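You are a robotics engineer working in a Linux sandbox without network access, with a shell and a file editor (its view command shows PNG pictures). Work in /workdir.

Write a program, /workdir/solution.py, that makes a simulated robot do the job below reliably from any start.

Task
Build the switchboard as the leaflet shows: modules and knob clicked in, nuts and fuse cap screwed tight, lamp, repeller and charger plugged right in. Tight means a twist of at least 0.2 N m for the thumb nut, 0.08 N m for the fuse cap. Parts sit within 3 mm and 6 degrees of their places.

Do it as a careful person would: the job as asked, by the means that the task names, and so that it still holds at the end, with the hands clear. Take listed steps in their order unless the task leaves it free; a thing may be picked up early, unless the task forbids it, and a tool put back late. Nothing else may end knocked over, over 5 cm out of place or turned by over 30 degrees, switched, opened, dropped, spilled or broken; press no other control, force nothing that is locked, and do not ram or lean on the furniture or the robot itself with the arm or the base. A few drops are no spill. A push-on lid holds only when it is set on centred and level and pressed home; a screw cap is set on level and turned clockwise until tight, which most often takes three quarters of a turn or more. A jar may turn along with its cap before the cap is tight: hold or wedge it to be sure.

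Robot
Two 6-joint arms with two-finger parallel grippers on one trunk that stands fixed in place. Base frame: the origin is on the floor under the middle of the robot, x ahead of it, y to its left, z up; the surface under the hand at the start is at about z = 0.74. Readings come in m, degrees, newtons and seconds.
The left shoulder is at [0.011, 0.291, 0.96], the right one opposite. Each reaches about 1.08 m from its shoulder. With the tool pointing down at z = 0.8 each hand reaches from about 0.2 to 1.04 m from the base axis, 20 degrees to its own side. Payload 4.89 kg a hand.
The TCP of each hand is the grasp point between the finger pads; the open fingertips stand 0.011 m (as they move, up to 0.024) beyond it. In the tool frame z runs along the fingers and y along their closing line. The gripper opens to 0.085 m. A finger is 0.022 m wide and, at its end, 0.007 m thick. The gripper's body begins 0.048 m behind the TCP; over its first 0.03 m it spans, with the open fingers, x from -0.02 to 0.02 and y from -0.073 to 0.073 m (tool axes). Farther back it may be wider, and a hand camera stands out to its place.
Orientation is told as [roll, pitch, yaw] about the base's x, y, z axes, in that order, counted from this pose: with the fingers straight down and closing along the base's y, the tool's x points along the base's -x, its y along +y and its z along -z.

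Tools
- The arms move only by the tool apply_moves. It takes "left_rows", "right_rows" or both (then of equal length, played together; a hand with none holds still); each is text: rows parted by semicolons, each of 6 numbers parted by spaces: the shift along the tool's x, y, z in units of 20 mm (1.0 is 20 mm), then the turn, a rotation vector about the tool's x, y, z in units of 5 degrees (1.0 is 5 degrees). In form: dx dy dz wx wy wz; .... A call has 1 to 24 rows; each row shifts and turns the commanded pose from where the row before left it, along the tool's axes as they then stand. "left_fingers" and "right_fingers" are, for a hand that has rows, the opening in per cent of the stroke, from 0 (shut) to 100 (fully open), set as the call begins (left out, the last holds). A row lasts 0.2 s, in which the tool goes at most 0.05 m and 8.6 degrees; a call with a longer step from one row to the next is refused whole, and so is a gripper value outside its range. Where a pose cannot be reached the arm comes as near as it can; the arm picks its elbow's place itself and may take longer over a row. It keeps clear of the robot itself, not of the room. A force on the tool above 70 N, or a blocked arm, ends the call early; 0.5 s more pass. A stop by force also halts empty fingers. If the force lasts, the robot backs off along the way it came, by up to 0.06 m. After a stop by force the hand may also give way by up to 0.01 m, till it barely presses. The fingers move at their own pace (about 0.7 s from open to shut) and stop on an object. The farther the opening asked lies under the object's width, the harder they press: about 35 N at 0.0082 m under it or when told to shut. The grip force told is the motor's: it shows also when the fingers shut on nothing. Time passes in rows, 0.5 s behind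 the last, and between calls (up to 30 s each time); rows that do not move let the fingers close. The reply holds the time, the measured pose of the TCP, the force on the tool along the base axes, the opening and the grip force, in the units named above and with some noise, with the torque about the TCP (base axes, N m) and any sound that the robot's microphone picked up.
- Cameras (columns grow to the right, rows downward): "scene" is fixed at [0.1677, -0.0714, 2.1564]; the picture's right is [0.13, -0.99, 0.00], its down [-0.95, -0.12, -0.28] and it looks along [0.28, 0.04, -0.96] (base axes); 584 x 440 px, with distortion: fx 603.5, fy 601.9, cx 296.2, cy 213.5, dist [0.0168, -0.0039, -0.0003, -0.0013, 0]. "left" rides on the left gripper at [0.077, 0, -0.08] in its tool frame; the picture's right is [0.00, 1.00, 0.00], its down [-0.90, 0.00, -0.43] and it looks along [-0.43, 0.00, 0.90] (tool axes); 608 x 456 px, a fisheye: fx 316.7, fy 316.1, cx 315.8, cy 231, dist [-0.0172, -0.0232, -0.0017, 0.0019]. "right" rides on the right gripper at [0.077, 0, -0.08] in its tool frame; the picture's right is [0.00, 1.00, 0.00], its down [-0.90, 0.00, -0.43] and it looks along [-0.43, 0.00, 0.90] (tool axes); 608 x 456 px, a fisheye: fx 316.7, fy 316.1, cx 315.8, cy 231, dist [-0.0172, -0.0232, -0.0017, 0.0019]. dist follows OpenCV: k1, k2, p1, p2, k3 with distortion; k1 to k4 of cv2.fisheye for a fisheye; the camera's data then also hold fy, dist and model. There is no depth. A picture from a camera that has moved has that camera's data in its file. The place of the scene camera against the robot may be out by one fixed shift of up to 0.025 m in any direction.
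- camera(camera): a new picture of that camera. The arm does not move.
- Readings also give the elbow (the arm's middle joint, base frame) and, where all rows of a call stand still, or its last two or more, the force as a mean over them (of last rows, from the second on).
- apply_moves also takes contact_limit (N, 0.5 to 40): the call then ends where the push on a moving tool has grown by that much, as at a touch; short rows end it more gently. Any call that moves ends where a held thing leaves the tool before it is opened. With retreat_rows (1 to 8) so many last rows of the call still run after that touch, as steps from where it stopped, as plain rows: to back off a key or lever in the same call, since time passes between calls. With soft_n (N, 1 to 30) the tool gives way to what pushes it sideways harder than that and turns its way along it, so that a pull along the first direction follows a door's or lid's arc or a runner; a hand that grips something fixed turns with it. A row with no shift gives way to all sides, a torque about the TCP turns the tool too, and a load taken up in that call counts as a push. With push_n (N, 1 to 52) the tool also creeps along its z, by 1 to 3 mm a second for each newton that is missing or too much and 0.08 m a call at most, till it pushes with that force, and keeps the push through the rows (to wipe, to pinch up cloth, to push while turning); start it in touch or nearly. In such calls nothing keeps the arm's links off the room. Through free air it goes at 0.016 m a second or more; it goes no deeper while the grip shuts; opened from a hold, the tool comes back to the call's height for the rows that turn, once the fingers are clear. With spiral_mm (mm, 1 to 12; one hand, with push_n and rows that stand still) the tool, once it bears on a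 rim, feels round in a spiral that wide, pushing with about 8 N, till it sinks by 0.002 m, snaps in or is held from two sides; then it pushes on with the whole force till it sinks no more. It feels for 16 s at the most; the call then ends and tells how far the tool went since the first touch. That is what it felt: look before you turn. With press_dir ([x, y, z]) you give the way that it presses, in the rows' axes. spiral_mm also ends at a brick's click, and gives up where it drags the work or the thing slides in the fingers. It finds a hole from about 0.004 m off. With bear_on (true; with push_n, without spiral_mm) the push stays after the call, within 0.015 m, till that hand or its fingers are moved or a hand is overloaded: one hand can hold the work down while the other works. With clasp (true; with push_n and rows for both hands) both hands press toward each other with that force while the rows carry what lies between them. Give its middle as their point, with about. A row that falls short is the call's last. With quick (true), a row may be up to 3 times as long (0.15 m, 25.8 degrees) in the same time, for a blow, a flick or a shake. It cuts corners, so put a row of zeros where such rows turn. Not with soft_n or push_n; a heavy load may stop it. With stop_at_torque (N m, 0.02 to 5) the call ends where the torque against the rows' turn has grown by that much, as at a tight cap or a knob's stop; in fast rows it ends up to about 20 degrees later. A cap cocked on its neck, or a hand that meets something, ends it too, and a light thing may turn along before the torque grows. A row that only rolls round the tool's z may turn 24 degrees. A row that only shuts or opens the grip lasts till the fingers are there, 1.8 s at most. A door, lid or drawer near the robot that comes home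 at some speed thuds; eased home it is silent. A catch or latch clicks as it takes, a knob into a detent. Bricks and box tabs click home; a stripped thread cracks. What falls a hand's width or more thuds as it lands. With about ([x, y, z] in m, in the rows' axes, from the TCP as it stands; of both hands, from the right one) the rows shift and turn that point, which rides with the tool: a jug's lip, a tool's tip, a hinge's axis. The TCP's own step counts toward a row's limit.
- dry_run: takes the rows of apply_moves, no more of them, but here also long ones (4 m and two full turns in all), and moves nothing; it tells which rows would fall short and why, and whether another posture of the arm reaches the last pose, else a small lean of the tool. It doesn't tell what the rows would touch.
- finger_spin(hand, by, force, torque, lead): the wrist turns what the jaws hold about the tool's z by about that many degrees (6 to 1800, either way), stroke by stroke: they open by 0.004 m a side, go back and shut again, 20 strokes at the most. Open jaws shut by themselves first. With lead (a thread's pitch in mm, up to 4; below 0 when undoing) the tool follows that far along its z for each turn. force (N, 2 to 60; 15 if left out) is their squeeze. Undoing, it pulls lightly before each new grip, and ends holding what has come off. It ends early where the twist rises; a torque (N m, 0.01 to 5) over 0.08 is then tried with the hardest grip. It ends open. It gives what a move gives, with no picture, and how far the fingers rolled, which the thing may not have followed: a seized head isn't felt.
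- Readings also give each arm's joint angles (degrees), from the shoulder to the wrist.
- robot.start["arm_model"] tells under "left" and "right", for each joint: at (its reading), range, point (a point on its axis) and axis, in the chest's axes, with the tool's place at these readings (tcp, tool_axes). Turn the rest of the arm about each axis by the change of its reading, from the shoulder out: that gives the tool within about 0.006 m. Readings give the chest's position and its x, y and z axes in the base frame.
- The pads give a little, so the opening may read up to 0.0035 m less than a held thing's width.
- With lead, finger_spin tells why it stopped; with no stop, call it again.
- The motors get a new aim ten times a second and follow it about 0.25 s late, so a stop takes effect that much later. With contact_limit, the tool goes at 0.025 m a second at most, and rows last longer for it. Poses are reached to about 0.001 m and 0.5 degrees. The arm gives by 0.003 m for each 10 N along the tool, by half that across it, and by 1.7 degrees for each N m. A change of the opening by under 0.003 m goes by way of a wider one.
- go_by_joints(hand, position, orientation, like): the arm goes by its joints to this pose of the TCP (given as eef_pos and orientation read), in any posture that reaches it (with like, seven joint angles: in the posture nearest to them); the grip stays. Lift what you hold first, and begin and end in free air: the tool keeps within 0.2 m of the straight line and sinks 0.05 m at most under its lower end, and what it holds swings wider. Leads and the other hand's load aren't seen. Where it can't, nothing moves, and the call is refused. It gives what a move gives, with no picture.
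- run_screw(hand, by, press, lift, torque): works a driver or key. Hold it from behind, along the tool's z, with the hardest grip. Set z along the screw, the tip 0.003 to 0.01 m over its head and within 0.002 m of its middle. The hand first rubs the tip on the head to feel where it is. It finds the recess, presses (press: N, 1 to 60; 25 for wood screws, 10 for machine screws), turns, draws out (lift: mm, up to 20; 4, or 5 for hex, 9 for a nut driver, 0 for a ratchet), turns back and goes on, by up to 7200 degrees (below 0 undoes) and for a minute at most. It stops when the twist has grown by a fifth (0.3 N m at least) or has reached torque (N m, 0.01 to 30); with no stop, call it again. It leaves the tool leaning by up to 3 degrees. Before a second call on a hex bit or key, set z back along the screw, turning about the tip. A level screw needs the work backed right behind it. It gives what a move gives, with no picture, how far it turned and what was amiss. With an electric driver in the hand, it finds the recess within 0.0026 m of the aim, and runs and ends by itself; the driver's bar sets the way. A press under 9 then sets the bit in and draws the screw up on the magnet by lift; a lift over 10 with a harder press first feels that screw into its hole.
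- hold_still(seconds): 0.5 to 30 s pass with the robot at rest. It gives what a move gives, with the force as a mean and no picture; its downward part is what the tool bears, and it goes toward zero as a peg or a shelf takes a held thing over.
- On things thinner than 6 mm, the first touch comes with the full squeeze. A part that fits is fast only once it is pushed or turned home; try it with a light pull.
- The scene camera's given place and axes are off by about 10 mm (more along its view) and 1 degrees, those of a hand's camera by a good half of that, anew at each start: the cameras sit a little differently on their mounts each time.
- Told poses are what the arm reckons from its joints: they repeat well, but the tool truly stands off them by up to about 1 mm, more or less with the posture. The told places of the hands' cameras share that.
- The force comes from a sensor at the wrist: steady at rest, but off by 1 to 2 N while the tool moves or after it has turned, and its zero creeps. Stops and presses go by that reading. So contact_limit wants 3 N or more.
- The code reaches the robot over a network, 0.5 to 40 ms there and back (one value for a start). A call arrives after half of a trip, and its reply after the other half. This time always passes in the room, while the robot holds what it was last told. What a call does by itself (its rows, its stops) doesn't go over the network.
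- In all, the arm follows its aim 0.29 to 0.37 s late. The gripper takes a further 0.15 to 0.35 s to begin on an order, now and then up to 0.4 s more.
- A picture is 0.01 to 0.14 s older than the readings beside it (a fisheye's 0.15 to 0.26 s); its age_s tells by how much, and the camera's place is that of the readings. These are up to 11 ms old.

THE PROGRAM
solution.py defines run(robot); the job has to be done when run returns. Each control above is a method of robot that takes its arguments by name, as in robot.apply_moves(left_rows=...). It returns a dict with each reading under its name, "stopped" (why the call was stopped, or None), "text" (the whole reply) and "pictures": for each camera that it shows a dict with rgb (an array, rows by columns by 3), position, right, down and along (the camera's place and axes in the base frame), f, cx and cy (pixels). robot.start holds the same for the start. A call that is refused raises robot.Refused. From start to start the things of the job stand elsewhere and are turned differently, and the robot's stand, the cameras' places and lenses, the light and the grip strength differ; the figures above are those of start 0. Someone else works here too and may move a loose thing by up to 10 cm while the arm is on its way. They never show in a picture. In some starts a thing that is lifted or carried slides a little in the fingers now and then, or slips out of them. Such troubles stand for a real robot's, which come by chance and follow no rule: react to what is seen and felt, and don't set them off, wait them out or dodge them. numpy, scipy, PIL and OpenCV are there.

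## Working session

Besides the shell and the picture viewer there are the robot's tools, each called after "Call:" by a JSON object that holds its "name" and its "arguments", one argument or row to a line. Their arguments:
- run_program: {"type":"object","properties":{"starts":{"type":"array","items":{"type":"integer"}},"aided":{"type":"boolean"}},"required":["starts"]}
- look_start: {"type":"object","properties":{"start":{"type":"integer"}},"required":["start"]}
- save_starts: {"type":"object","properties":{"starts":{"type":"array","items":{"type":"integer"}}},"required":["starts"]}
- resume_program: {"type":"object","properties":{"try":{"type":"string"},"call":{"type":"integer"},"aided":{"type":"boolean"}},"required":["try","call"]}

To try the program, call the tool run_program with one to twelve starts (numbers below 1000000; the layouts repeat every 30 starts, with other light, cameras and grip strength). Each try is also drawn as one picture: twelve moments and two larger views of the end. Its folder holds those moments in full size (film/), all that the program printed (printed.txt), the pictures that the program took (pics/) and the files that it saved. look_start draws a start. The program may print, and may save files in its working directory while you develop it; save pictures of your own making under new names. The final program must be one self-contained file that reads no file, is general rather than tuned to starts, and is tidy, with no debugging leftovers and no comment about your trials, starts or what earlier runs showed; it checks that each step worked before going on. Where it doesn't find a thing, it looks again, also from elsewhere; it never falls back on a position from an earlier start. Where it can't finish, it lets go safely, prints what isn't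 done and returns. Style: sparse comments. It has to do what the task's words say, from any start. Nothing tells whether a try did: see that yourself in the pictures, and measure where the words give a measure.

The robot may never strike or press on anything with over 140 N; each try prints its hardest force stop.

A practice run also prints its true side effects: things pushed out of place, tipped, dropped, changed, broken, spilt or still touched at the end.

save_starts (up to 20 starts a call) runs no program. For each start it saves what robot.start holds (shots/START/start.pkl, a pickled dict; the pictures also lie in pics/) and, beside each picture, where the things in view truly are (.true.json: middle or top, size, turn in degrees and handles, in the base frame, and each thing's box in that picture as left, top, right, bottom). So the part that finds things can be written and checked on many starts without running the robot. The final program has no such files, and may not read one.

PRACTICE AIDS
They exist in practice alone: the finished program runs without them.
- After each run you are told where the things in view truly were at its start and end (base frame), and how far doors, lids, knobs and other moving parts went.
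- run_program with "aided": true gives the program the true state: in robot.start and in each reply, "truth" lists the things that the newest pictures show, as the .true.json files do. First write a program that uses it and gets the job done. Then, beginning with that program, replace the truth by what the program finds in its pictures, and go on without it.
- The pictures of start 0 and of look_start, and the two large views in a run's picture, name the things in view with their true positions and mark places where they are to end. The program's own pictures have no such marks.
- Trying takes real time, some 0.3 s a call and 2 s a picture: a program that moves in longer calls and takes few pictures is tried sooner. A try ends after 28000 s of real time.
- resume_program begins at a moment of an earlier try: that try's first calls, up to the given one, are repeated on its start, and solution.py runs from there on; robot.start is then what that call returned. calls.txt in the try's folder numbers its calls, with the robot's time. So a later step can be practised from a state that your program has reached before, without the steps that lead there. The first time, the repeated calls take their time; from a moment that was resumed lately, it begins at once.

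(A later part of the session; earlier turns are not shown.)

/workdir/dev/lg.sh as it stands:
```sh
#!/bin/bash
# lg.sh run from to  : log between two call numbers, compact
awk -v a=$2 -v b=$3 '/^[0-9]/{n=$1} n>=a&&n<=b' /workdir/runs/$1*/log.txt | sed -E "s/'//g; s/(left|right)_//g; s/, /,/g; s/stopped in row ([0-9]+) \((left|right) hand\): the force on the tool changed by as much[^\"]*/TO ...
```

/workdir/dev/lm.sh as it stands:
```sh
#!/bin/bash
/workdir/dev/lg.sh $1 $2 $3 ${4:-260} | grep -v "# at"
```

Call:
{"name": "run_program", "arguments": {
  "starts": [31,32,37,38,39,40,44,45,48,49,51,52]
}}

```text
start 31: the program ran to its end; ended at 1116 s after 446 calls; force stops 0; side effects: none; picture: runs/028_start31/film.png
truly, at the start (base frame, m): surface box middle [0.589, -0.057, 0.777], turned 94.0 degrees; module grid middle [0.484, 0.279, 0.755], turned 14.0 degrees; cover plate middle [0.725, 0.235, 0.772], turned -90.0 degrees; cartridge fuse middle [0.49, -0.497, 0.76], turned -89.0 degrees; socket module middle [0.695, -0.237, 0.764], turned 107.0 degrees; switch module middle [0.531, -0.209, 0.751], turned -88.0 degrees; switch module middle [0.605, -0.277, 0.766], turned -130.0 degrees; socket module middle [0.688, -0.345, 0.764], turned -90.0 degrees; fuse module middle [0.603, -0.343, 0.77], turned -90.0 degrees; pilot module middle [0.603, -0.387, 0.765], turned -90.0 degrees; dimmer module middle [0.603, -0.431, 0.771], turned -90.0 degrees; switch module middle [0.556, -0.537, 0.758], turned -76.0 degrees; socket module middle [0.688, -0.42, 0.764], turned -90.0 degrees; thumb nut middle [0.494, -0.276, 0.755], turned 85.0 degrees; thumb nut middle [0.381, -0.268, 0.747], turned 25.0 degrees; fuse cap middle [0.519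, -0.384, 0.76], turned 89.0 degrees
truly, at the end (base frame, m): surface box middle [0.588, -0.056, 0.777], turned 94.0 degrees; module grid middle [0.587, -0.055, 0.792], turned -86.0 degrees; cover plate middle [0.724, 0.236, 0.772], turned -90.0 degrees; cartridge fuse middle [0.49, -0.497, 0.76], turned -89.0 degrees; socket module middle [0.558, -0.104, 0.793], turned 94.0 degrees; switch module middle [0.531, -0.209, 0.751], turned -88.0 degrees; switch module middle [0.605, -0.277, 0.766], turned -130.0 degrees; socket module middle [0.43, -0.356, 0.756], turned -90.0 degrees; fuse module middle [0.603, -0.343, 0.77], turned -90.0 degrees; pilot module middle [0.603, -0.387, 0.765], turned -90.0 degrees; dimmer module middle [0.603, -0.431, 0.771], turned -90.0 degrees; switch module middle [0.556, -0.537, 0.758], turned -76.0 degrees; socket module middle [0.688, -0.42, 0.764], turned -90.0 degrees; thumb nut middle [0.494, -0.276, 0.755], turned 85.0 degrees; thumb nut middle [0.381, -0.268, 0.747], turned 25.0 degrees; fuse cap middle [0.519, -0.384, 0.76], turned 89.0 degrees
Stopped: the red socket does not go in
Not fitted: red socket, black socket, switch, switch, switch, fuse module, pilot light, dimmer, cover, thumb nut, thumb nut, fuse, knob, fuse cap, charger, repeller, lamp
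calls 446 pics 87 real 1244 cpu 47 44:TROUBLE the fingers missed the grid; 54:TROUBLE the grid has moved; 67:TROUBLE the fingers missed the grid; 118:TROUBLE the white socket is not fast in its seat; 156:no entry red socket; 163:no entry red socket; 170:no entry red socket; 170:TROUBLE the red socket does not go in; 194:no entry red socket; 202:no entry red socket; 209:no entry red socket; 209:TROUBLE the red socket does not go in; 233:no entry red socket; 240:no entry red socket; 248:no entry red socket; 248:TROUBLE the red socket does not go in; 272:no entry red socket; 279:no entry red socket; 287:no entry red socket; 287:TROUBLE the red socket does not go in; 310:no entry red socket; 318:no entry red socket; 325:no entry

start 32: the program ran to its end; ended at 1436 s after 539 calls; force stops 0; side effects: none; picture: runs/028_start32/film.png
truly, at the start (base frame, m): surface box middle [0.644, 0.039, 0.777], turned -95.0 degrees; module grid middle [0.497, 0.332, 0.755], turned -178.0 degrees; cover plate middle [0.721, 0.348, 0.772], turned -89.0 degrees; cartridge fuse middle [0.474, -0.409, 0.752], turned -96.0 degrees; socket module middle [0.688, -0.17, 0.764], turned -90.0 degrees; switch module middle [0.603, -0.155, 0.766], turned -90.0 degrees; switch module middle [0.516, -0.207, 0.766], turned 138.0 degrees; socket module middle [0.697, -0.247, 0.764], turned -109.0 degrees; fuse module middle [0.603, -0.243, 0.77], turned -90.0 degrees; pilot module middle [0.603, -0.287, 0.765], turned -90.0 degrees; dimmer module middle [0.543, -0.334, 0.771], turned -180.0 degrees; switch module middle [0.653, -0.428, 0.758], turned -26.0 degrees; socket module middle [0.688, -0.32, 0.764], turned -90.0 degrees; thumb nut middle [0.449, -0.127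, 0.747], turned -26.0 degrees; thumb nut middle [0.435, -0.182, 0.747], turned 112.0 degrees; fuse cap middle [0.354, -0.192, 0.752], turned -115.0 degrees
truly, at the end (base frame, m): surface box middle [0.642, 0.039, 0.777], turned -95.0 degrees; module grid middle [0.642, 0.038, 0.792], turned -95.0 degrees; cover plate middle [0.643, 0.038, 0.81], turned 85.0 degrees; socket module middle [0.679, 0.083, 0.794], turned -95.0 degrees; switch module middle [0.675, 0.023, 0.795], turned -94.0 degrees; switch module middle [0.677, 0.047, 0.795], turned -95.0 degrees; socket module middle [0.671, -0.013, 0.794], turned -94.0 degrees; fuse module middle [0.615, 0.101, 0.8], turned -93.0 degrees; pilot module middle [0.613, 0.077, 0.794], turned -94.0 degrees; dimmer module middle [0.61, 0.053, 0.8], turned -96.0 degrees; switch module middle [0.609, 0.029, 0.796], turned -95.0 degrees; socket module middle [0.605, -0.007, 0.793], turned -95.0 degrees; thumb nut middle [0.635, -0.051, 0.812], turned -13.0 degrees; thumb nut middle [0.65, 0.128, 0.812], turned 80.0 degrees; fuse cap middle [0.615, 0.101, 0.827], turned -118.0 degrees; dimmer knob middle [0.61, 0.053, 0.821], turned 150.0 degrees
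The switchboard is built.
calls 539 pics 123 real 1477 cpu 65 89:TROUBLE the fingers missed the red socket; 96:gone red socket; 100:review 698.8 -246.7 766.1 -> 22 things; 450:detour charger

start 37: the program ran to its end; ended at 1581 s after 599 calls; force stops 0; side effects: none; picture: runs/028_start37/film.png
truly, at the start (base frame, m): surface box middle [0.565, 0.035, 0.777], turned -90.0 degrees; module grid middle [0.593, 0.383, 0.757], turned 111.0 degrees; cover plate middle [0.826, 0.363, 0.772], turned -90.0 degrees; cartridge fuse middle [0.59, -0.366, 0.76], turned 56.0 degrees; socket module middle [0.788, -0.17, 0.764], turned -90.0 degrees; switch module middle [0.681, -0.132, 0.766], turned -112.0 degrees; switch module middle [0.703, -0.199, 0.766], turned -90.0 degrees; socket module middle [0.788, -0.245, 0.764], turned -90.0 degrees; fuse module middle [0.682, -0.248, 0.77], turned 95.0 degrees; pilot module middle [0.703, -0.287, 0.765], turned -90.0 degrees; dimmer module middle [0.703, -0.331, 0.771], turned -90.0 degrees; switch module middle [0.702, -0.426, 0.758], turned -152.0 degrees; socket module middle [0.788, -0.32, 0.764], turned -90.0 degrees; thumb nut middle [0.499, -0.137, 0.747], turned -172.0 degrees; thumb nut middle [0.469, -0.186, 0.747], turned -19.0 degrees; fuse cap middle [0.427, -0.293, 0.752], turned -53.0 degrees
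truly, at the end (base frame, m): surface box middle [0.564, 0.034, 0.777], turned -90.0 degrees; module grid middle [0.564, 0.034, 0.792], turned -90.0 degrees; cover plate middle [0.564, 0.034, 0.81], turned 90.0 degrees; socket module middle [0.597, 0.082, 0.794], turned -91.0 degrees; switch module middle [0.597, 0.022, 0.795], turned -90.0 degrees; switch module middle [0.597, 0.046, 0.795], turned -90.0 degrees; socket module middle [0.596, -0.014, 0.794], turned -90.0 degrees; fuse module middle [0.531, 0.094, 0.8], turned -91.0 degrees; pilot module middle [0.531, 0.07, 0.795], turned -90.0 degrees; dimmer module middle [0.53, 0.046, 0.801], turned 89.0 degrees; switch module middle [0.531, 0.022, 0.795], turned -91.0 degrees; socket module middle [0.53, -0.014, 0.794], turned -90.0 degrees; thumb nut middle [0.565, 0.124, 0.812], turned 165.0 degrees; thumb nut middle [0.564, -0.056, 0.812], turned -76.0 degrees; fuse cap middle [0.53, 0.094, 0.828], turned 3.0 degrees; dimmer knob middle [0.53, 0.046, 0.821], turned -65.0 degrees
The switchboard is built.
calls 599 pics 132 real 1547 cpu 66 104:does not sit red socket; 104:TROUBLE the red socket is not fast in its seat; 123:does not sit red socket; 123:TROUBLE the red socket is not fast in its seat; 142:does not sit red socket; 142:TROUBLE the red socket is not fast in its seat; 162:does not sit red socket; 162:TROUBLE the red socket is not fast in its seat; 512:detour charger

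start 38: the program ran to its end; ended at 1543 s after 549 calls; force stops 0; side effects: none; picture: runs/028_start38/film.png
truly, at the start (base frame, m): surface box middle [0.533, -0.056, 0.777], turned 178.0 degrees; module grid middle [0.485, 0.237, 0.756], turned 4.0 degrees; cover plate middle [0.686, 0.278, 0.772], turned -88.0 degrees; cartridge fuse middle [0.536, -0.533, 0.752], turned 94.0 degrees; socket module middle [0.688, -0.27, 0.764], turned -90.0 degrees; switch module middle [0.603, -0.255, 0.766], turned -90.0 degrees; switch module middle [0.603, -0.299, 0.766], turned -90.0 degrees; socket module middle [0.688, -0.345, 0.764], turned -90.0 degrees; fuse module middle [0.603, -0.343, 0.77], turned -90.0 degrees; pilot module middle [0.603, -0.387, 0.765], turned -90.0 degrees; dimmer module middle [0.624, -0.458, 0.771], turned -31.0 degrees; switch module middle [0.598, -0.548, 0.758], turned -152.0 degrees; socket module middle [0.688, -0.42, 0.764], turned -90.0 degrees; thumb nut middle [0.517, -0.223, 0.751], turned 69.0 degrees; thumb nut middle [0.446, -0.345, 0.747], turned -144.0 degrees; fuse cap middle [0.51, -0.407, 0.76], turned 13.0 degrees
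truly, at the end (base frame, m): surface box middle [0.532, -0.057, 0.777], turned 178.0 degrees; module grid middle [0.533, -0.056, 0.792], turned 178.0 degrees; cover plate middle [0.533, -0.057, 0.81], turned -2.0 degrees; cartridge fuse middle [0.593, -0.025, 0.823], turned 124.0 degrees; socket module middle [0.58, -0.091, 0.794], turned -2.0 degrees; switch module middle [0.52, -0.089, 0.795], turned 179.0 degrees; switch module middle [0.544, -0.09, 0.796], turned -2.0 degrees; socket module middle [0.484, -0.088, 0.794], turned -1.0 degrees; fuse module middle [0.593, -0.025, 0.8], turned -1.0 degrees; pilot module middle [0.569, -0.024, 0.794], turned -2.0 degrees; dimmer module middle [0.546, -0.023, 0.8], turned -1.0 degrees; switch module middle [0.522, -0.022, 0.795], turned 178.0 degrees; socket module middle [0.486, -0.022, 0.794], turned -2.0 degrees; thumb nut middle [0.442, -0.054, 0.812], turned -47.0 degrees; thumb nut middle [0.622, -0.06, 0.812], turned -108.0 degrees; fuse cap middle [0.593, -0.025, 0.827], turned 72.0 degrees
The switchboard is built.
calls 549 pics 122 real 1520 cpu 89 320:detour thumb nut; 443:detour charger; 507:detour lamp

start 39: the program ran to its end; ended at 1405 s after 513 calls; force stops 0; side effects: none; picture: runs/028_start39/film.png
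truly, at the start (base frame, m): surface box middle [0.439, 0.024, 0.777], turned -23.0 degrees; module grid middle [0.494, 0.386, 0.759], turned 52.0 degrees; cover plate middle [0.701, 0.375, 0.772], turned -91.0 degrees; cartridge fuse middle [0.583, -0.433, 0.752], turned 11.0 degrees; socket module middle [0.702, -0.139, 0.764], turned 42.0 degrees; switch module middle [0.625, -0.134, 0.766], turned -33.0 degrees; switch module middle [0.603, -0.199, 0.766], turned -90.0 degrees; socket module middle [0.674, -0.24, 0.764], turned 103.0 degrees; fuse module middle [0.603, -0.243, 0.77], turned -90.0 degrees; pilot module middle [0.603, -0.287, 0.765], turned -90.0 degrees; dimmer module middle [0.603, -0.331, 0.771], turned -90.0 degrees; switch module middle [0.603, -0.375, 0.766], turned -90.0 degrees; socket module middle [0.688, -0.32, 0.764], turned -90.0 degrees; thumb nut middle [0.501, -0.184, 0.755], turned 5.0 degrees; thumb nut middle [0.477, -0.236, 0.751], turned 98.0 degrees; fuse cap middle [0.434, -0.307, 0.752], turned -46.0 degrees
truly, at the end (base frame, m): surface box middle [0.438, 0.024, 0.777], turned -23.0 degrees; module grid middle [0.438, 0.024, 0.792], turned -23.0 degrees; cover plate middle [0.438, 0.024, 0.81], turned 156.0 degrees; cartridge fuse middle [0.37, 0.017, 0.823], turned 18.0 degrees; socket module middle [0.407, 0.073, 0.794], turned 157.0 degrees; switch module middle [0.436, -0.012, 0.795], turned -23.0 degrees; switch module middle [0.44, 0.058, 0.795], turned 156.0 degrees; socket module middle [0.495, 0.035, 0.794], turned 157.0 degrees; fuse module middle [0.37, 0.017, 0.8], turned 158.0 degrees; pilot module middle [0.392, 0.008, 0.794], turned 157.0 degrees; dimmer module middle [0.414, -0.002, 0.8], turned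 -23.0 degrees; switch module middle [0.462, 0.049, 0.795], turned -23.0 degrees; socket module middle [0.469, -0.026, 0.794], turned -22.0 degrees; thumb nut middle [0.521, -0.012, 0.812], turned -46.0 degrees; thumb nut middle [0.356, 0.059, 0.812], turned 116.0 degrees; fuse cap middle [0.37, 0.017, 0.827], turned -39.0 degrees
The switchboard is built.
calls 513 pics 116 real 1462 cpu 66 427:detour charger

start 40: the program ran to its end; ended at 1507 s after 546 calls; force stops 0; side effects: none; picture: runs/028_start40/film.png
truly, at the start (base frame, m): surface box middle [0.562, 0.025, 0.777], turned 8.0 degrees; module grid middle [0.574, 0.308, 0.755], turned 155.0 degrees; cover plate middle [0.821, 0.319, 0.772], turned -93.0 degrees; cartridge fuse middle [0.588, -0.399, 0.76], turned 118.0 degrees; socket module middle [0.788, -0.17, 0.764], turned -90.0 degrees; switch module middle [0.691, -0.133, 0.766], turned 80.0 degrees; switch module middle [0.703, -0.199, 0.766], turned -90.0 degrees; socket module middle [0.788, -0.245, 0.764], turned -90.0 degrees; fuse module middle [0.703, -0.243, 0.77], turned -90.0 degrees; pilot module middle [0.703, -0.287, 0.765], turned -90.0 degrees; dimmer module middle [0.703, -0.331, 0.771], turned -90.0 degrees; switch module middle [0.697, -0.394, 0.766], turned 75.0 degrees; socket module middle [0.788, -0.32, 0.764], turned -90.0 degrees; thumb nut middle [0.627, -0.192, 0.755], turned 58.0 degrees; thumb nut middle [0.477, -0.204, 0.747], turned -74.0 degrees; fuse cap middle [0.599, -0.34, 0.76], turned -105.0 degrees
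truly, at the end (base frame, m): surface box middle [0.561, 0.024, 0.777], turned 9.0 degrees; module grid middle [0.561, 0.024, 0.792], turned 9.0 degrees; cover plate middle [0.561, 0.024, 0.81], turned -171.0 degrees; cartridge fuse middle [0.506, -0.018, 0.823], turned 121.0 degrees; socket module middle [0.509, 0.049, 0.794], turned 8.0 degrees; switch module middle [0.568, 0.059, 0.795], turned 8.0 degrees; switch module middle [0.544, 0.055, 0.795], turned -172.0 degrees; socket module middle [0.604, 0.064, 0.794], turned 9.0 degrees; fuse module middle [0.507, -0.018, 0.8], turned -170.0 degrees; pilot module middle [0.531, -0.014, 0.794], turned -171.0 degrees; dimmer module middle [0.554, -0.01, 0.8], turned 9.0 degrees; switch module middle [0.578, -0.007, 0.795], turned 8.0 degrees; socket module middle [0.614, -0.002, 0.794], turned 8.0 degrees; thumb nut middle [0.472, 0.01, 0.812], turned 14.0 degrees; thumb nut middle [0.65, 0.037, 0.812], turned -122.0 degrees; fuse cap middle [0.507, -0.018, 0.827], turned -6.0 degrees
The switchboard is built.
calls 546 pics 122 real 1545 cpu 80 373:detour knob; 443:detour charger; 482:detour repeller

start 44: the program ran to its end; ended at 1461 s after 521 calls; force stops 0; side effects: none; picture: runs/028_start44/film.png
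truly, at the start (base frame, m): surface box middle [0.54, 0.024, 0.777], turned -1.0 degrees; module grid middle [0.593, 0.276, 0.759], turned -57.0 degrees; cover plate middle [0.801, 0.28, 0.772], turned -90.0 degrees; cartridge fuse middle [0.682, -0.445, 0.752], turned -128.0 degrees; socket module middle [0.774, -0.151, 0.764], turned -49.0 degrees; switch module middle [0.703, -0.155, 0.766], turned -90.0 degrees; switch module middle [0.703, -0.199, 0.766], turned -90.0 degrees; socket module middle [0.772, -0.236, 0.764], turned 131.0 degrees; fuse module middle [0.703, -0.243, 0.77], turned -90.0 degrees; pilot module middle [0.703, -0.287, 0.765], turned -90.0 degrees; dimmer module middle [0.703, -0.331, 0.771], turned -90.0 degrees; switch module middle [0.772, -0.503, 0.758], turned 124.0 degrees; socket module middle [0.78, -0.357, 0.764], turned 57.0 degrees; thumb nut middle [0.47, -0.12, 0.747], turned -156.0 degrees; thumb nut middle [0.574, -0.225, 0.75], turned 99.0 degrees; fuse cap middle [0.597, -0.3, 0.76], turned -157.0 degrees
truly, at the end (base frame, m): surface box middle [0.54, 0.023, 0.777], turned -1.0 degrees; module grid middle [0.54, 0.023, 0.792], turned -1.0 degrees; cover plate middle [0.54, 0.023, 0.81], turned -1.0 degrees; cartridge fuse middle [0.48, -0.01, 0.823], turned -39.0 degrees; socket module middle [0.493, 0.056, 0.794], turned -1.0 degrees; switch module middle [0.553, 0.056, 0.795], turned 179.0 degrees; switch module middle [0.529, 0.056, 0.795], turned 180.0 degrees; socket module middle [0.589, 0.055, 0.794], turned 179.0 degrees; fuse module middle [0.48, -0.01, 0.8], turned 179.0 degrees; pilot module middle [0.504, -0.009, 0.794], turned 179.0 degrees; dimmer module middle [0.528, -0.01, 0.8], turned 0.0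 degrees; switch module middle [0.552, -0.011, 0.795], turned 179.0 degrees; socket module middle [0.588, -0.011, 0.794], turned 180.0 degrees; thumb nut middle [0.63, 0.022, 0.812], turned 142.0 degrees; thumb nut middle [0.45, 0.025, 0.812], turned 117.0 degrees; fuse cap middle [0.48, -0.01, 0.828], turned -127.0 degrees
The switchboard is built.
calls 521 pics 123 real 1467 cpu 63 84:TROUBLE the red socket has moved; 91:gone red socket; 95:review 775.2 -234.6 765.5 -> 22 things; 187:detour switch

start 45: the program ran to its end; ended at 522 s after 257 calls; force stops 0; side effects: none; picture: runs/028_start45/film.png
truly, at the start (base frame, m): surface box middle [0.615, 0.058, 0.777], turned -4.0 degrees; module grid middle [0.486, 0.367, 0.758], turned 50.0 degrees; cover plate middle [0.709, 0.343, 0.772], turned -95.0 degrees; cartridge fuse middle [0.66, -0.451, 0.752], turned -8.0 degrees; socket module middle [0.683, -0.158, 0.764], turned -60.0 degrees; switch module middle [0.599, -0.114, 0.763], turned 10.0 degrees; switch module middle [0.603, -0.199, 0.766], turned -90.0 degrees; socket module middle [0.701, -0.254, 0.764], turned -93.0 degrees; fuse module middle [0.603, -0.243, 0.77], turned -90.0 degrees; pilot module middle [0.603, -0.287, 0.765], turned -90.0 degrees; dimmer module middle [0.603, -0.331, 0.771], turned -90.0 degrees; switch module middle [0.653, -0.507, 0.758], turned -99.0 degrees; socket module middle [0.686, -0.342, 0.764], turned -127.0 degrees; thumb nut middle [0.526, -0.187, 0.755], turned 146.0 degrees; thumb nut middle [0.502, -0.239, 0.755], turned 61.0 degrees; fuse cap middle [0.516, -0.345, 0.76], turned 143.0 degrees
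truly, at the end (base frame, m): surface box middle [0.615, 0.058, 0.777], turned -4.0 degrees; module grid middle [0.614, 0.058, 0.792], turned -4.0 degrees; cover plate middle [0.709, 0.343, 0.772], turned -95.0 degrees; cartridge fuse middle [0.66, -0.451, 0.752], turned -8.0 degrees; socket module middle [0.569, 0.094, 0.794], turned -4.0 degrees; switch module middle [0.629, 0.09, 0.795], turned -4.0 degrees; switch module middle [0.605, 0.091, 0.795], turned 176.0 degrees; socket module middle [0.665, 0.087, 0.794], turned -4.0 degrees; fuse module middle [0.603, -0.243, 0.77], turned -90.0 degrees; pilot module middle [0.603, -0.287, 0.765], turned -90.0 degrees; dimmer module middle [0.603, -0.331, 0.771], turned -90.0 degrees; switch module middle [0.653, -0.507, 0.758], turned -99.0 degrees; socket module middle [0.66, 0.021, 0.794], turned 175.0 degrees; thumb nut middle [0.526, -0.187, 0.755], turned 146.0 degrees; thumb nut middle [0.502, -0.239, 0.755], turned 61.0 degrees; fuse cap middle [0.516, -0.345, 0.76], turned 143.0 degrees
Stopped: the switch has moved
Not fitted: switch, fuse module, pilot light, dimmer, cover, thumb nut, thumb nut, fuse, knob, fuse cap, charger, repeller, lamp
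calls 257 pics 70 real 479 cpu 42 174:detour switch; 177:TROUBLE the switch has moved; 184:detour switch; 187:TROUBLE the switch has moved; 195:detour switch; 198:TROUBLE the switch has moved; 206:detour switch; 209:TROUBLE the switch has moved; 216:detour switch; 219:TROUBLE the switch has moved; 227:detour switch; 230:TROUBLE the switch has moved; 238:detour switch; 241:TROUBLE the switch has moved; 249:detour switch; 252:TROUBLE the switch has moved

start 48: the program ran to its end; ended at 1635 s after 604 calls; force stops 0; side effects: none; picture: runs/028_start48/film.png
truly, at the start (base frame, m): surface box middle [0.466, 0.041, 0.777], turned -146.0 degrees; module grid middle [0.486, 0.357, 0.757], turned -45.0 degrees; cover plate middle [0.722, 0.347, 0.772], turned -88.0 degrees; cartridge fuse middle [0.33, -0.342, 0.752], turned 120.0 degrees; socket module middle [0.708, -0.158, 0.764], turned -77.0 degrees; switch module middle [0.603, -0.155, 0.766], turned -90.0 degrees; switch module middle [0.603, -0.199, 0.766], turned -90.0 degrees; socket module middle [0.698, -0.229, 0.764], turned 110.0 degrees; fuse module middle [0.603, -0.243, 0.77], turned -90.0 degrees; pilot module middle [0.603, -0.287, 0.765], turned -90.0 degrees; dimmer module middle [0.617, -0.332, 0.771], turned -90.0 degrees; switch module middle [0.573, -0.434, 0.758], turned -68.0 degrees; socket module middle [0.688, -0.32, 0.764], turned -90.0 degrees; thumb nut middle [0.533, -0.135, 0.755], turned 179.0 degrees; thumb nut middle [0.532, -0.209, 0.755], turned -69.0 degrees; fuse cap middle [0.404, -0.348, 0.752], turned -12.0 degrees
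truly, at the end (base frame, m): surface box middle [0.465, 0.04, 0.777], turned -146.0 degrees; module grid middle [0.465, 0.04, 0.792], turned -146.0 degrees; cover plate middle [0.465, 0.041, 0.81], turned -146.0 degrees; socket module middle [0.523, 0.04, 0.794], turned 34.0 degrees; switch module middle [0.436, 0.061, 0.795], turned -145.0 degrees; switch module middle [0.493, 0.02, 0.796], turned -146.0 degrees; socket module middle [0.443, -0.014, 0.794], turned -146.0 degrees; fuse module middle [0.496, 0.101, 0.8], turned -145.0 degrees; pilot module middle [0.476, 0.088, 0.794], turned 34.0 degrees; dimmer module middle [0.456, 0.075, 0.8], turned 34.0 degrees; switch module middle [0.473, 0.007, 0.795], turned 34.0 degrees; socket module middle [0.406, 0.041, 0.794], turned 34.0 degrees; thumb nut middle [0.39, -0.01, 0.812], turned 124.0 degrees; thumb nut middle [0.54, 0.09, 0.812], turned -61.0 degrees; fuse cap middle [0.496, 0.102, 0.827], turned -8.0 degrees; dimmer knob middle [0.456, 0.075, 0.821], turned 3.0 degrees
The switchboard is built.
calls 604 pics 137 real 1618 cpu 85 64:TROUBLE the white socket has moved; 71:gone white socket; 75:review 707.2 -155.0 764.2 -> 22 things; 165:detour switch; 462:detour charger; 498:does not sit charger; 498:TROUBLE the charger is not fast in its seat; 543:detour lamp; 578:does not sit lamp; 578:TROUBLE the lamp is not fast in its seat

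start 49: the program ran to its end; ended at 1562 s after 573 calls; force stops 0; side effects: none; picture: runs/028_start49/film.png
truly, at the start (base frame, m): surface box middle [0.607, 0.035, 0.777], turned -150.0 degrees; module grid middle [0.526, 0.36, 0.755], turned 36.0 degrees; cover plate middle [0.772, 0.346, 0.772], turned -88.0 degrees; cartridge fuse middle [0.56, -0.485, 0.752], turned -94.0 degrees; socket module middle [0.738, -0.17, 0.764], turned -90.0 degrees; switch module middle [0.653, -0.155, 0.766], turned -90.0 degrees; switch module middle [0.653, -0.199, 0.766], turned -90.0 degrees; socket module middle [0.738, -0.245, 0.764], turned -90.0 degrees; fuse module middle [0.653, -0.243, 0.77], turned -90.0 degrees; pilot module middle [0.653, -0.287, 0.765], turned -90.0 degrees; dimmer module middle [0.643, -0.344, 0.771], turned -157.0 degrees; switch module middle [0.653, -0.489, 0.758], turned -174.0 degrees; socket module middle [0.769, -0.363, 0.764], turned -106.0 degrees; thumb nut middle [0.534, -0.147, 0.755], turned 135.0 degrees; thumb nut middle [0.537, -0.215, 0.755], turned 177.0 degrees; fuse cap middle [0.59, -0.363, 0.76], turned -147.0 degrees
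truly, at the end (base frame, m): surface box middle [0.606, 0.035, 0.777], turned -150.0 degrees; module grid middle [0.606, 0.034, 0.792], turned -150.0 degrees; cover plate middle [0.606, 0.034, 0.81], turned -150.0 degrees; socket module middle [0.664, 0.029, 0.794], turned -150.0 degrees; switch module middle [0.633, 0.011, 0.795], turned -150.0 degrees; switch module middle [0.579, 0.056, 0.795], turned -150.0 degrees; socket module middle [0.581, -0.019, 0.794], turned -150.0 degrees; fuse module middle [0.641, 0.093, 0.8], turned -148.0 degrees; pilot module middle [0.62, 0.081, 0.795], turned -150.0 degrees; dimmer module middle [0.6, 0.068, 0.8], turned -150.0 degrees; switch module middle [0.612, -0.001, 0.795], turned 30.0 degrees; socket module middle [0.548, 0.038, 0.794], turned -150.0 degrees; thumb nut middle [0.528, -0.011, 0.812], turned 78.0 degrees; thumb nut middle [0.684, 0.08, 0.812], turned 153.0 degrees; fuse cap middle [0.641, 0.093, 0.827], turned -55.0 degrees; dimmer knob middle [0.6, 0.068, 0.821], turned -175.0 degrees
The switchboard is built.
calls 573 pics 130 real 1494 cpu 70 136:TROUBLE the fingers missed the switch; 143:gone switch; 147:review 649.8 -197.4 767.6 -> 22 things; 174:detour switch; 466:detour charger; 504:does not sit charger; 504:TROUBLE the charger is not fast in its seat

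start 51: the program ran to its end; ended at 1396 s after 520 calls; force stops 0; side effects: none; picture: runs/028_start51/film.png
truly, at the start (base frame, m): surface box middle [0.579, -0.014, 0.777], turned -24.0 degrees; module grid middle [0.482, 0.345, 0.756], turned -152.0 degrees; cover plate middle [0.687, 0.319, 0.772], turned -93.0 degrees; cartridge fuse middle [0.41, -0.474, 0.752], turned 75.0 degrees; socket module middle [0.688, -0.199, 0.764], turned -134.0 degrees; switch module middle [0.608, -0.193, 0.766], turned 4.0 degrees; switch module middle [0.603, -0.249, 0.766], turned -90.0 degrees; socket module middle [0.688, -0.295, 0.764], turned -90.0 degrees; fuse module middle [0.603, -0.293, 0.77], turned -90.0 degrees; pilot module middle [0.603, -0.337, 0.765], turned -90.0 degrees; dimmer module middle [0.626, -0.38, 0.771], turned -89.0 degrees; switch module middle [0.596, -0.49, 0.758], turned -64.0 degrees; socket module middle [0.688, -0.37, 0.764], turned -90.0 degrees; thumb nut middle [0.426, -0.179, 0.747], turned 30.0 degrees; thumb nut middle [0.505, -0.293, 0.755], turned 76.0 degrees; fuse cap middle [0.523, -0.365, 0.76], turned -90.0 degrees
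truly, at the end (base frame, m): surface box middle [0.579, -0.014, 0.777], turned -24.0 degrees; module grid middle [0.58, -0.014, 0.792], turned -24.0 degrees; cover plate middle [0.58, -0.014, 0.81], turned 155.0 degrees; cartridge fuse middle [0.512, -0.02, 0.823], turned 170.0 degrees; socket module middle [0.55, 0.036, 0.794], turned -24.0 degrees; switch module middle [0.577, -0.049, 0.795], turned -24.0 degrees; switch module middle [0.604, 0.011, 0.795], turned 155.0 degrees; socket module middle [0.637, -0.004, 0.794], turned -24.0 degrees; fuse module middle [0.511, -0.019, 0.8], turned -24.0 degrees; pilot module middle [0.533, -0.029, 0.794], turned -24.0 degrees; dimmer module middle [0.555, -0.039, 0.8], turned -24.0 degrees; switch module middle [0.583, 0.021, 0.795], turned 156.0 degrees; socket module middle [0.61, -0.064, 0.794], turned -24.0 degrees; thumb nut middle [0.497, 0.024, 0.812], turned -15.0 degrees; thumb nut middle [0.661, -0.051, 0.812], turned 57.0 degrees; fuse cap middle [0.511, -0.019, 0.827], turned -54.0 degrees
The switchboard is built.
calls 520 pics 116 real 1396 cpu 66 432:detour charger

start 52: the program ran to its end; ended at 1564 s after 563 calls; force stops 0; side effects: none; picture: runs/028_start52/film.png
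truly, at the start (base frame, m): surface box middle [0.587, 0.034, 0.777], turned 18.0 degrees; module grid middle [0.522, 0.346, 0.754], turned 176.0 degrees; cover plate middle [0.775, 0.335, 0.772], turned -90.0 degrees; cartridge fuse middle [0.536, -0.368, 0.76], turned -8.0 degrees; socket module middle [0.724, -0.163, 0.764], turned -11.0 degrees; switch module middle [0.632, -0.144, 0.766], turned -50.0 degrees; switch module middle [0.653, -0.199, 0.766], turned -90.0 degrees; socket module middle [0.721, -0.241, 0.764], turned -136.0 degrees; fuse module middle [0.653, -0.243, 0.77], turned -90.0 degrees; pilot module middle [0.594, -0.298, 0.765], turned 134.0 degrees; dimmer module middle [0.637, -0.349, 0.771], turned 83.0 degrees; switch module middle [0.69, -0.453, 0.758], turned -2.0 degrees; socket module middle [0.738, -0.32, 0.764], turned -90.0 degrees; thumb nut middle [0.419, -0.134, 0.747], turned -150.0 degrees; thumb nut middle [0.509, -0.181, 0.747], turned -137.0 degrees; fuse cap middle [0.379, -0.266, 0.752], turned -113.0 degrees
truly, at the end (base frame, m): surface box middle [0.585, 0.034, 0.777], turned 18.0 degrees; module grid middle [0.585, 0.034, 0.792], turned 18.0 degrees; cover plate middle [0.585, 0.034, 0.81], turned -162.0 degrees; socket module middle [0.529, 0.05, 0.794], turned 18.0 degrees; switch module middle [0.586, 0.07, 0.795], turned 18.0 degrees; switch module middle [0.563, 0.062, 0.795], turned -161.0 degrees; socket module middle [0.62, 0.08, 0.794], turned -162.0 degrees; fuse module middle [0.538, -0.016, 0.8], turned 20.0 degrees; pilot module middle [0.561, -0.008, 0.794], turned -163.0 degrees; dimmer module middle [0.584, -0.001, 0.8], turned 18.0 degrees; switch module middle [0.606, 0.007, 0.795],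 turned 19.0 degrees; socket module middle [0.64, 0.018, 0.794], turned 19.0 degrees; thumb nut middle [0.499, 0.006, 0.812], turned 126.0 degrees; thumb nut middle [0.67, 0.063, 0.812], turned -179.0 degrees; fuse cap middle [0.538, -0.016, 0.827], turned -94.0 degrees; dimmer knob middle [0.584, -0.001, 0.821], turned 39.0 degrees
The switchboard is built.
calls 563 pics 125 real 1531 cpu 89 175:detour switch; 390:detour knob; 460:detour charger; 499:detour repeller
```

```bash
cd /workdir && mkdir -p bak/src028 && cp src/*.py bak/src028/ && dev/lm.sh 028_start31 30 92 200
```

```text
30 t56 r {fingers: 100.0,rows: 16} p[562. -76.6 903.2] o[0.1,-4.4,34.6] F[0.9,-0.4,-1.1] M[0.03,0.12,-0.03] w85.2 g0.0 ["right joints allow a turn about the tools z of: [180.0,-160.0]"]
31 pic 14
32 t60 r {fingers: 100.0,rows: 16} p[605.8 -84.1 902.8] o[-0.1,-4.5,124.4] F[1.6,-2.2,-2.9] M[0.26,0.24,-0.15] w85.2 g0.1 ["right joints allow a turn about the tools z of: [280.0,-60.0]"]
33 pic 15
# fit calibrate [15,14,13,7,8,9,10,11,12] 1.6 0.0 -1.7 -0.0 0.2 0.1 s0.81
# fit calibrate [15,14,13,7,8,9,10,11,12] 0.1 -0.0 -1.5 -0.0 0.2 0.0 s0.81
34 t67 r {rows: 20} p[ 400.7 -341.2 1048.7] o[0.3,-0.1,0.1] F[0.1,0.0,-0.4] M[0.02,-0.01,0.0] w85.2 g0.2 ["right joints allow a turn about the tools z of: [180.0,-160.0]"]
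# leaflet 900.5 -72.1 740.2 -0.0 0.0 -0.2
# box 588.2 -56.4 740.0 0.0 0.0 94.3
# cover 724.7 233.7 761.7 -0.3 0.1 90.0
# grid 483.4 277.1 757.8 -0.9 -3.6 14.1
# parts tray 643.5 -365.3 737.9 -0.0 0.0 0.2
# red socket 688.5 -344.4 744.8 -0.6 0.3 90.0
# repeller 766.7 -364.5 762.8 -0.4 0.1 90.4
# lamp 766.1 -279.6 763.6 0.0 0.6 90.0
# thumb nut 495.0 -275.8 746.3 0.4 -3.5 2.6
# thumb nut 379.8 -269.0 737.5 -1.3 2.4 -0.9
# white socket 695.2 -236.4 746.2 -0.2 0.2 106.7
# switch 556.0 -538.6 739.2 0.6 0.7 103.4
# switch 605.5 -276.7 746.6 -0.1 0.0 50.4
# dimmer 604.5 -432.1 745.8 -0.7 1.1 90.3
# fuse module 603.9 -343.4 746.4 -0.3 0.8 90.2
# pilot light 604.0 -386.4 746.5 -0.9 -0.9 90.1
# switch 532.1 -227.3 748.5 2.2 88.5 94.4
# knob 677.8 -550.0 739.3 0.2 -0.6 1.1
# black socket 688.7 -420.3 745.8 -0.4 0.4 90.1
# charger 753.2 -571.3 749.2 90.7 -0.8 96.0
# fuse cap 519.4 -384.2 747.0 -0.5 -0.9 0.3
# fuse 490.5 -497.2 747.4 -0.0 -0.0 -0.2
# STEP 0 grid
CHK s0 34
35 t91 l {fingers: 100.0,rows: 12} p[450.8 262.5 893.6] o[0.0,-4.7,26.5] F[-1.7,0.5,1.3] M[-0.08,-0.25,-0.06] w85.2 g0.1 ["left joints allow a turn about the tools z of: [200.0,-140.0]"]
36 pic 16
37 t95 l {fingers: 100.0,rows: 16} p[467.2 311.5 894.6] o[-0.1,-4.5,-63.8] F[1.6,-2.6,-2.3] M[0.36,0.26,0.09] w85.2 g0.0 ["left joints allow a turn about the tools z of: [100.0,-240.0]"]
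38 pic 17
# refine study grid [16,17] 0.2 0.2 -0.2 -0.1 0.0 -0.1 s0.82 l0.90
# study grid 483.6 277.3 757.6 -1.0 -3.6 14.0
# plan (cost 0.15 lean 0 w50 slack 6/3,0.0 27.0 20.1 180.0 0.0 90.0,588.2 -56.4 794.0 0.0 0.0 94.3)
39 t98 l {fingers: 72.68,rows: 7} p[475.3 304.7 811.9] o[3.7,-0.9,-75.8] F[2.2,-2.4,-2.7] M[0.37,0.35,0.14] w62.4 g0.1 ["left joints allow a turn about the tools z of: [90.0,-250.0]"]
40 pic 18
# refine grip grid [18] 0.2 0.6 0.1 0.1 0.0 0.2 s0.87 l0.88
# refine grip grid [16,17,18,18] 0.1 0.3 0.1 0.1 0.0 0.1 s0.84 l0.89
41 t99 l {soft_n: 30,rows: 1} p[475.3 304.7 812. ] o[3.7,-0.9,-75.8] F[-0.2,-0.1,0.3] M[0.01,-0.03,0.0] w62.4 g0.0 ["left joints allow a turn about the tools z of: [90.0,-250.0]"]
42 t100 l {soft_n: 30,rows: 3} p[476.3 305.4 804.6] o[3.7,-0.9,-75.8] F[0.2,0.1,-0.3] M[0.0,0.01,0.0] w62.4 g0.0 ["left joints allow a turn about the tools z of: [90.0,-250.0]"]
43 t102 l {contact_limit: 6,rows: 2} p[476.1 305. 777.4] o[3.6,-0.4,-75.8] F[0.3,0.6,0.7] M[-0.07,0.05,0.0] w62.4 g0.5 ["left joints allow a turn about the tools z of: [90.0,-250.0]"]
44 t104 l {fingers: 0.0,rows: 3} p[478.6 304.7 785.6] o[4.6,-0.8,-75.7] F[-0.8,1.0,3.6] M[-0.04,0.05,0.0] w0.0 g31.6 ["left joints allow a turn about the tools z of: [90.0,-250.0]",stopped in row 1 (l
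# EVENT TROUBLE the fingers missed the grid
45 t106 l {fingers: 7.03,rows: 3} p[478.6 304.6 785.6] o[4.6,-0.8,-75.8] F[-0.5,0.1,3.3] M[-0.04,0.0,-0.01] w6.0 g0.1 ["left joints allow a turn about the tools z of: [90.0,-250.0]"]
46 t107 l {soft_n: 30,rows: 1} p[478.6 304.6 785.6] o[4.6,-0.8,-75.7] F[-0.4,0.1,3.5] M[-0.02,-0.01,-0.01] w6.0 g0.1 ["left joints allow a turn about the tools z of: [90.0,-250.0]"]
47 t109 l {rows: 7} p[478.8 304.8 839.5] o[4.5,-0.8,-75.7] F[0.1,-0.2,-0.4] M[0.03,0.01,-0.01] w6.0 g0.1 ["left joints allow a turn about the tools z of: [90.0,-250.0]"]
# STEP 0 grid
48 t113 l {fingers: 100.0,rows: 17} p[451.6 261.8 894.2] o[0.3,-4.6,26.6] F[-3.0,2.7,4.1] M[-0.44,-0.45,-0.23] w85.2 g0.1 ["left joints allow a turn about the tools z of: [200.0,-140.0]"]
49 pic 19
50 t117 l {fingers: 100.0,rows: 16} p[467.1 312. 894.2] o[-0.1,-4.5,-63.4] F[-0.5,-0.5,0.6] M[0.09,-0.1,0.0] w85.2 g0.1 ["left joints allow a turn about the tools z of: [100.0,-240.0]"]
51 pic 20
# refine study grid [19,20] 4.6 -0.9 -0.5 -0.5 -1.2 -0.3 s0.49 l0.57
# study grid 488.3 277.9 757.5 1.4 4.8 -166.2
# plan (cost 0.26 lean 0 w50 slack 6/3,0.0 27.0 20.1 180.0 0.0 90.0,588.2 -56.4 794.0 0.0 0.0 94.3)
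52 t123 l {fingers: 72.68,rows: 24} p[492.6 252.8 812.1] o[-5.0,1.2,103.8] F[-5.3,4.3,7.7] M[-0.66,-0.8,-0.34] w62.4 g0.0 ["left joints allow a turn about the tools z of: [280.0,-60.0]"]
53 t124 l {fingers: 72.68,rows: 2} p[492.5 252.9 812.2] o[-5.0,1.2,103.8] F[-5.9,4.2,7.6] M[-0.66,-0.88,-0.34] w62.4 g0.0 ["left joints allow a turn about the tools z of: [280.0,-60.0]"]
54 pic 21
# refine grip grid [21] -4.8 -0.2 0.3 0.0 0.3 0.0 s0.64 l0.48
# EVENT TROUBLE the grid has moved
55 t126 l {fingers: 80.19,rows: 3} p[492.5 252.9 812.2] o[-5.0,1.2,103.8] F[-6.0,4.4,7.8] M[-0.68,-0.88,-0.34] w68.4 g0.0 ["left joints allow a turn about the tools z of: [280.0,-60.0]"]
56 t127 l {soft_n: 30,rows: 1} p[492.5 252.9 812.2] o[-5.0,1.2,103.8] F[0.1,0.0,-0.3] M[0.0,0.01,-0.01] w68.4 g0.0 ["left joints allow a turn about the tools z of: [280.0,-60.0]"]
57 t129 l {rows: 7} p[492.7 252.6 867.7] o[-5.0,1.2,103.8] F[0.5,0.6,-0.3] M[-0.09,0.06,-0.03] w68.4 g0.2 ["left joints allow a turn about the tools z of: [280.0,-60.0]"]
# STEP 0 grid
58 t133 l {fingers: 100.0,rows: 14} p[455.6 262.6 893.3] o[0.2,-4.3,26.9] F[3.0,-1.4,-3.0] M[0.26,0.46,0.15] w85.2 g0.0 ["left joints allow a turn about the tools z of: [200.0,-140.0]"]
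59 pic 22
60 t137 l {fingers: 100.0,rows: 16} p[471.1 311.6 894.1] o[-0.1,-4.5,-63.5] F[5.4,-4.6,-7.4] M[0.63,0.85,0.24] w85.2 g0.1 ["left joints allow a turn about the tools z of: [100.0,-240.0]"]
61 pic 23
# refine study grid [22,23] -3.3 -0.1 0.1 -0.2 0.0 -0.0 s0.55 l0.51
# study grid 491.4 278.7 757.9 -1.2 -4.8 13.8
# plan (cost 0.17 lean 0 w50 slack 6/3,0.0 27.0 20.1 180.0 0.0 90.0,588.2 -56.4 794.0 0.0 0.0 94.3)
62 t140 l {fingers: 72.68,rows: 8} p[483.7 306.5 811.8] o[4.9,-1.0,-75.9] F[6.1,-4.2,-6.9] M[0.67,0.91,0.34] w62.4 g0.0 ["left joints allow a turn about the tools z of: [90.0,-250.0]"]
63 pic 24
# refine grip grid [24] 0.9 0.3 0.4 -0.2 -0.1 -0.0 s0.58 l0.43
# refine grip grid [22,23,24,24] 0.4 0.1 0.1 -0.2 -0.1 -0.0 s0.57 l0.48
64 t141 l {soft_n: 30,rows: 1} p[483.7 306.5 811.8] o[4.9,-1.0,-75.9] F[0.1,0.1,-0.1] M[-0.02,0.02,0.0] w62.4 g0.1 ["left joints allow a turn about the tools z of: [90.0,-250.0]"]
65 t142 l {soft_n: 30,rows: 3} p[483.6 306.5 804.5] o[4.9,-1.4,-76.3] F[-0.4,-0.2,-0.1] M[0.03,-0.04,0.0] w62.4 g0.1 ["left joints allow a turn about the tools z of: [90.0,-250.0]"]
66 t144 l {contact_limit: 6,rows: 2} p[483.9 306.4 776.4] o[5.0,-1.4,-76.3] F[-1.0,0.4,2.4] M[-0.01,-0.07,0.03] w62.4 g0.4 ["left joints allow a turn about the tools z of: [90.0,-250.0]"]
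67 t146 l {fingers: 0.0,rows: 3} p[485.2 306.1 783.1] o[5.7,-0.9,-76.4] F[-0.3,-1.9,15.6] M[0.16,-0.3,-0.03] w26.1 g38.4 ["left joints allow a turn about the tools z of: [90.0,-250.0]"]
# EVENT TROUBLE the fingers missed the grid
68 t148 l {fingers: 37.63,rows: 3} p[485.2 306.3 783.4] o[5.8,-0.8,-76.3] F[-0.5,0.2,-0.3] M[-0.03,-0.07,0.0] w32.4 g0.0 ["left joints allow a turn about the tools z of: [90.0,-250.0]"]
69 t149 l {soft_n: 30,rows: 1} p[485.1 306.4 783.2] o[4.8,-1.4,-76.3] F[0.2,-0.3,0.3] M[0.05,0.03,-0.01] w32.4 g0.1 ["left joints allow a turn about the tools z of: [90.0,-250.0]"]
70 t151 l {rows: 7} p[485.4 306.5 838.4] o[4.9,-1.4,-76.3] F[0.5,-0.3,-0.2] M[0.04,0.06,-0.02] w32.4 g0.1 ["left joints allow a turn about the tools z of: [90.0,-250.0]"]
# STEP 0 grid
71 t155 l {fingers: 100.0,rows: 17} p[459.6 263.3 893.7] o[0.1,-4.5,26.8] F[-3.5,2.7,4.4] M[-0.45,-0.52,-0.23] w85.2 g0.0 ["left joints allow a turn about the tools z of: [200.0,-140.0]"]
72 pic 25
73 t159 l {fingers: 100.0,rows: 16} p[474.5 313. 893.9] o[-0.2,-4.1,-63.1] F[-0.6,-0.3,0.8] M[0.04,-0.12,-0.01] w85.2 g0.0 ["left joints allow a turn about the tools z of: [100.0,-240.0]"]
74 pic 26
# refine study grid [25,26] -1.1 -0.2 -0.2 0.4 1.5 0.1 s0.46 l0.76
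# study grid 490.8 278.4 757.8 0.9 3.3 -166.2
# plan (cost 0.23 lean 0 w50 slack 6/3,0.0 27.0 20.1 180.0 0.0 90.0,588.2 -56.4 794.0 0.0 0.0 94.3)
75 t165 l {fingers: 72.68,rows: 24} p[496.4 253.6 813.4] o[-3.4,1.0,104.0] F[-5.6,4.9,8.3] M[-0.76,-0.87,-0.34] w62.1 g0.1 ["left joints allow a turn about the tools z of: [280.0,-60.0]"]
76 t166 l {fingers: 72.68,rows: 2} p[496.5 253.6 813.3] o[-3.4,1.0,104.0] F[-5.2,4.7,7.7] M[-0.73,-0.81,-0.34] w62.1 g0.1 ["left joints allow a turn about the tools z of: [280.0,-60.0]"]
77 pic 27
# refine grip grid [27] 1.3 -0.6 0.1 -0.0 0.2 -0.0 s0.51 l0.77
# refine grip grid [25,26,27,27] 0.7 -0.3 0.1 -0.0 0.1 0.0 s0.49 l0.76
78 t167 l {soft_n: 30,rows: 1} p[496.5 253.6 813.3] o[-3.4,1.0,104.0] F[0.0,0.2,0.2] M[-0.03,-0.01,0.0] w62.1 g0.1 ["left joints allow a turn about the tools z of: [280.0,-60.0]"]
79 t168 l {soft_n: 30,rows: 3} p[495.4 253.4 804.8] o[-3.4,1.0,104.0] F[0.0,0.2,0.2] M[-0.02,0.0,0.01] w62.1 g0.0 ["left joints allow a turn about the tools z of: [280.0,-60.0]"]
80 t169 l {soft_n: 30,rows: 2} p[495.8 252.5 806.2] o[-3.4,0.5,104.0] F[-0.2,-0.5,-0.5] M[0.06,-0.02,0.0] w62.1 g0.1 ["left joints allow a turn about the tools z of: [280.0,-60.0]"]
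81 t171 l {contact_limit: 6,rows: 2} p[494.9 252.6 779.5] o[-3.3,0.5,104.0] F[-0.1,0.0,1.2] M[0.06,0.05,-0.01] w62.1 g1.0 ["left joints allow a turn about the tools z of: [280.0,-60.0]","TOUCH2"]
82 t173 l {fingers: 0.0,rows: 3} p[494.4 252.9 780.6] o[-3.4,0.6,103.9] F[-0.9,-0.3,3.4] M[0.03,-0.03,-0.01] w50.1 g38.4 ["left joints allow a turn about the tools z of: [280.0,-60.0]"]
83 t175 l {rows: 4} p[494.8 253.3 809.5] o[-3.5,0.7,103.9] F[0.0,-0.2,-1.7] M[0.0,-0.01,-0.02] w50.1 g38.8 ["left joints allow a turn about the tools z of: [280.0,-60.0]"]
84 t179 l {rows: 19} p[560.6 -57.9 848.1] o[0.0,-0.2,4.3] F[2.8,-2.1,-5.1] M[0.33,0.5,0.17] w50.1 g37.8 ["left joints allow a turn about the tools z of: [210.0,-130.0]"]
85 pic 28
# fit check_hold [28] -0.1 -0.7 -0.1 0.2 -0.9 -0.8 s0.45
# fit check_hold [28] -0.2 0.4 1.0 -0.7 1.0 0.5 s0.45
# fit check_hold [28] -3.2 0.0 -0.6 0.5 -7.2 -0.7 s0.60
# fit sight_box [28] -1.7 -0.1 1.0 -0.0 0.0 -0.0 s0.64
# fit take_aim [28] -0.1 -0.0 -0.0 -0.0 -0.0 -0.0 s0.67
86 t180 l {soft_n: 30,rows: 1} p[560.5 -57.8 848.2] o[0.0,-0.2,4.3] F[-0.1,0.2,-1.0] M[-0.03,0.02,0.0] w50.1 g38.7 ["left joints allow a turn about the tools z of: [210.0,-130.0]"]
87 t182 l {soft_n: 30,rows: 2} p[561.8 -59.3 845.4] o[0.7,7.2,3.7] F[0.6,-0.3,-0.8] M[0.06,0.08,-0.01] w50.1 g37.7 ["left joints allow a turn about the tools z of: [210.0,-140.0]"]
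88 t182 l {soft_n: 30,rows: 2} p[561.5 -57.9 844.6] o[0.2,7.1,3.6] F[0.0,-0.5,-0.9] M[0.06,0.01,-0.02] w50.1 g38.2 ["left joints allow a turn about the tools z of: [210.0,-140.0]"]
89 t184 l {contact_limit: 4,rows: 10} p[561.9 -58.4 835.7] o[0.2,7.1,3.7] F[-0.6,0.4,-1.4] M[-0.07,-0.07,0.04] w50.1 g38.5 ["left joints allow a turn about the tools z of: [210.0,-140.0]","TOUCH5"]
90 t194 l {push_n: 8,spiral_mm: 4,rows: 5} p[561. -60.3 816.8] o[4.5,5.8,4.8] F[-1.1,0.5,3.1] M[0.19,-0.03,0.08] w50.1 g39.0 ["left joints allow a turn about the tools z of: [210.0,-130.0]",went: [-0.
# insert True 0.5 0.1 -2.8 -1.3 -4.0 0.6
91 t195 l {push_n: 8,rows: 5} p[561.6 -60.6 817.1] o[4.4,5.6,4.9] F[-1.8,0.9,7.6] M[0.21,-0.1,0.17] w50.1 g38.8 ["left joints allow a turn about the tools z of: [210.0,-130.0]"]
92 t197 l {fingers: 65.77,rows: 3} p[561.5 -60.5 817.1] o[4.4,5.6,4.9] F[0.0,0.7,-0.3] M[-0.1,0.02,0.02] w56.1 g0.1 ["left joints allow a turn about the tools z of: [210.0,-130.0]"]
```

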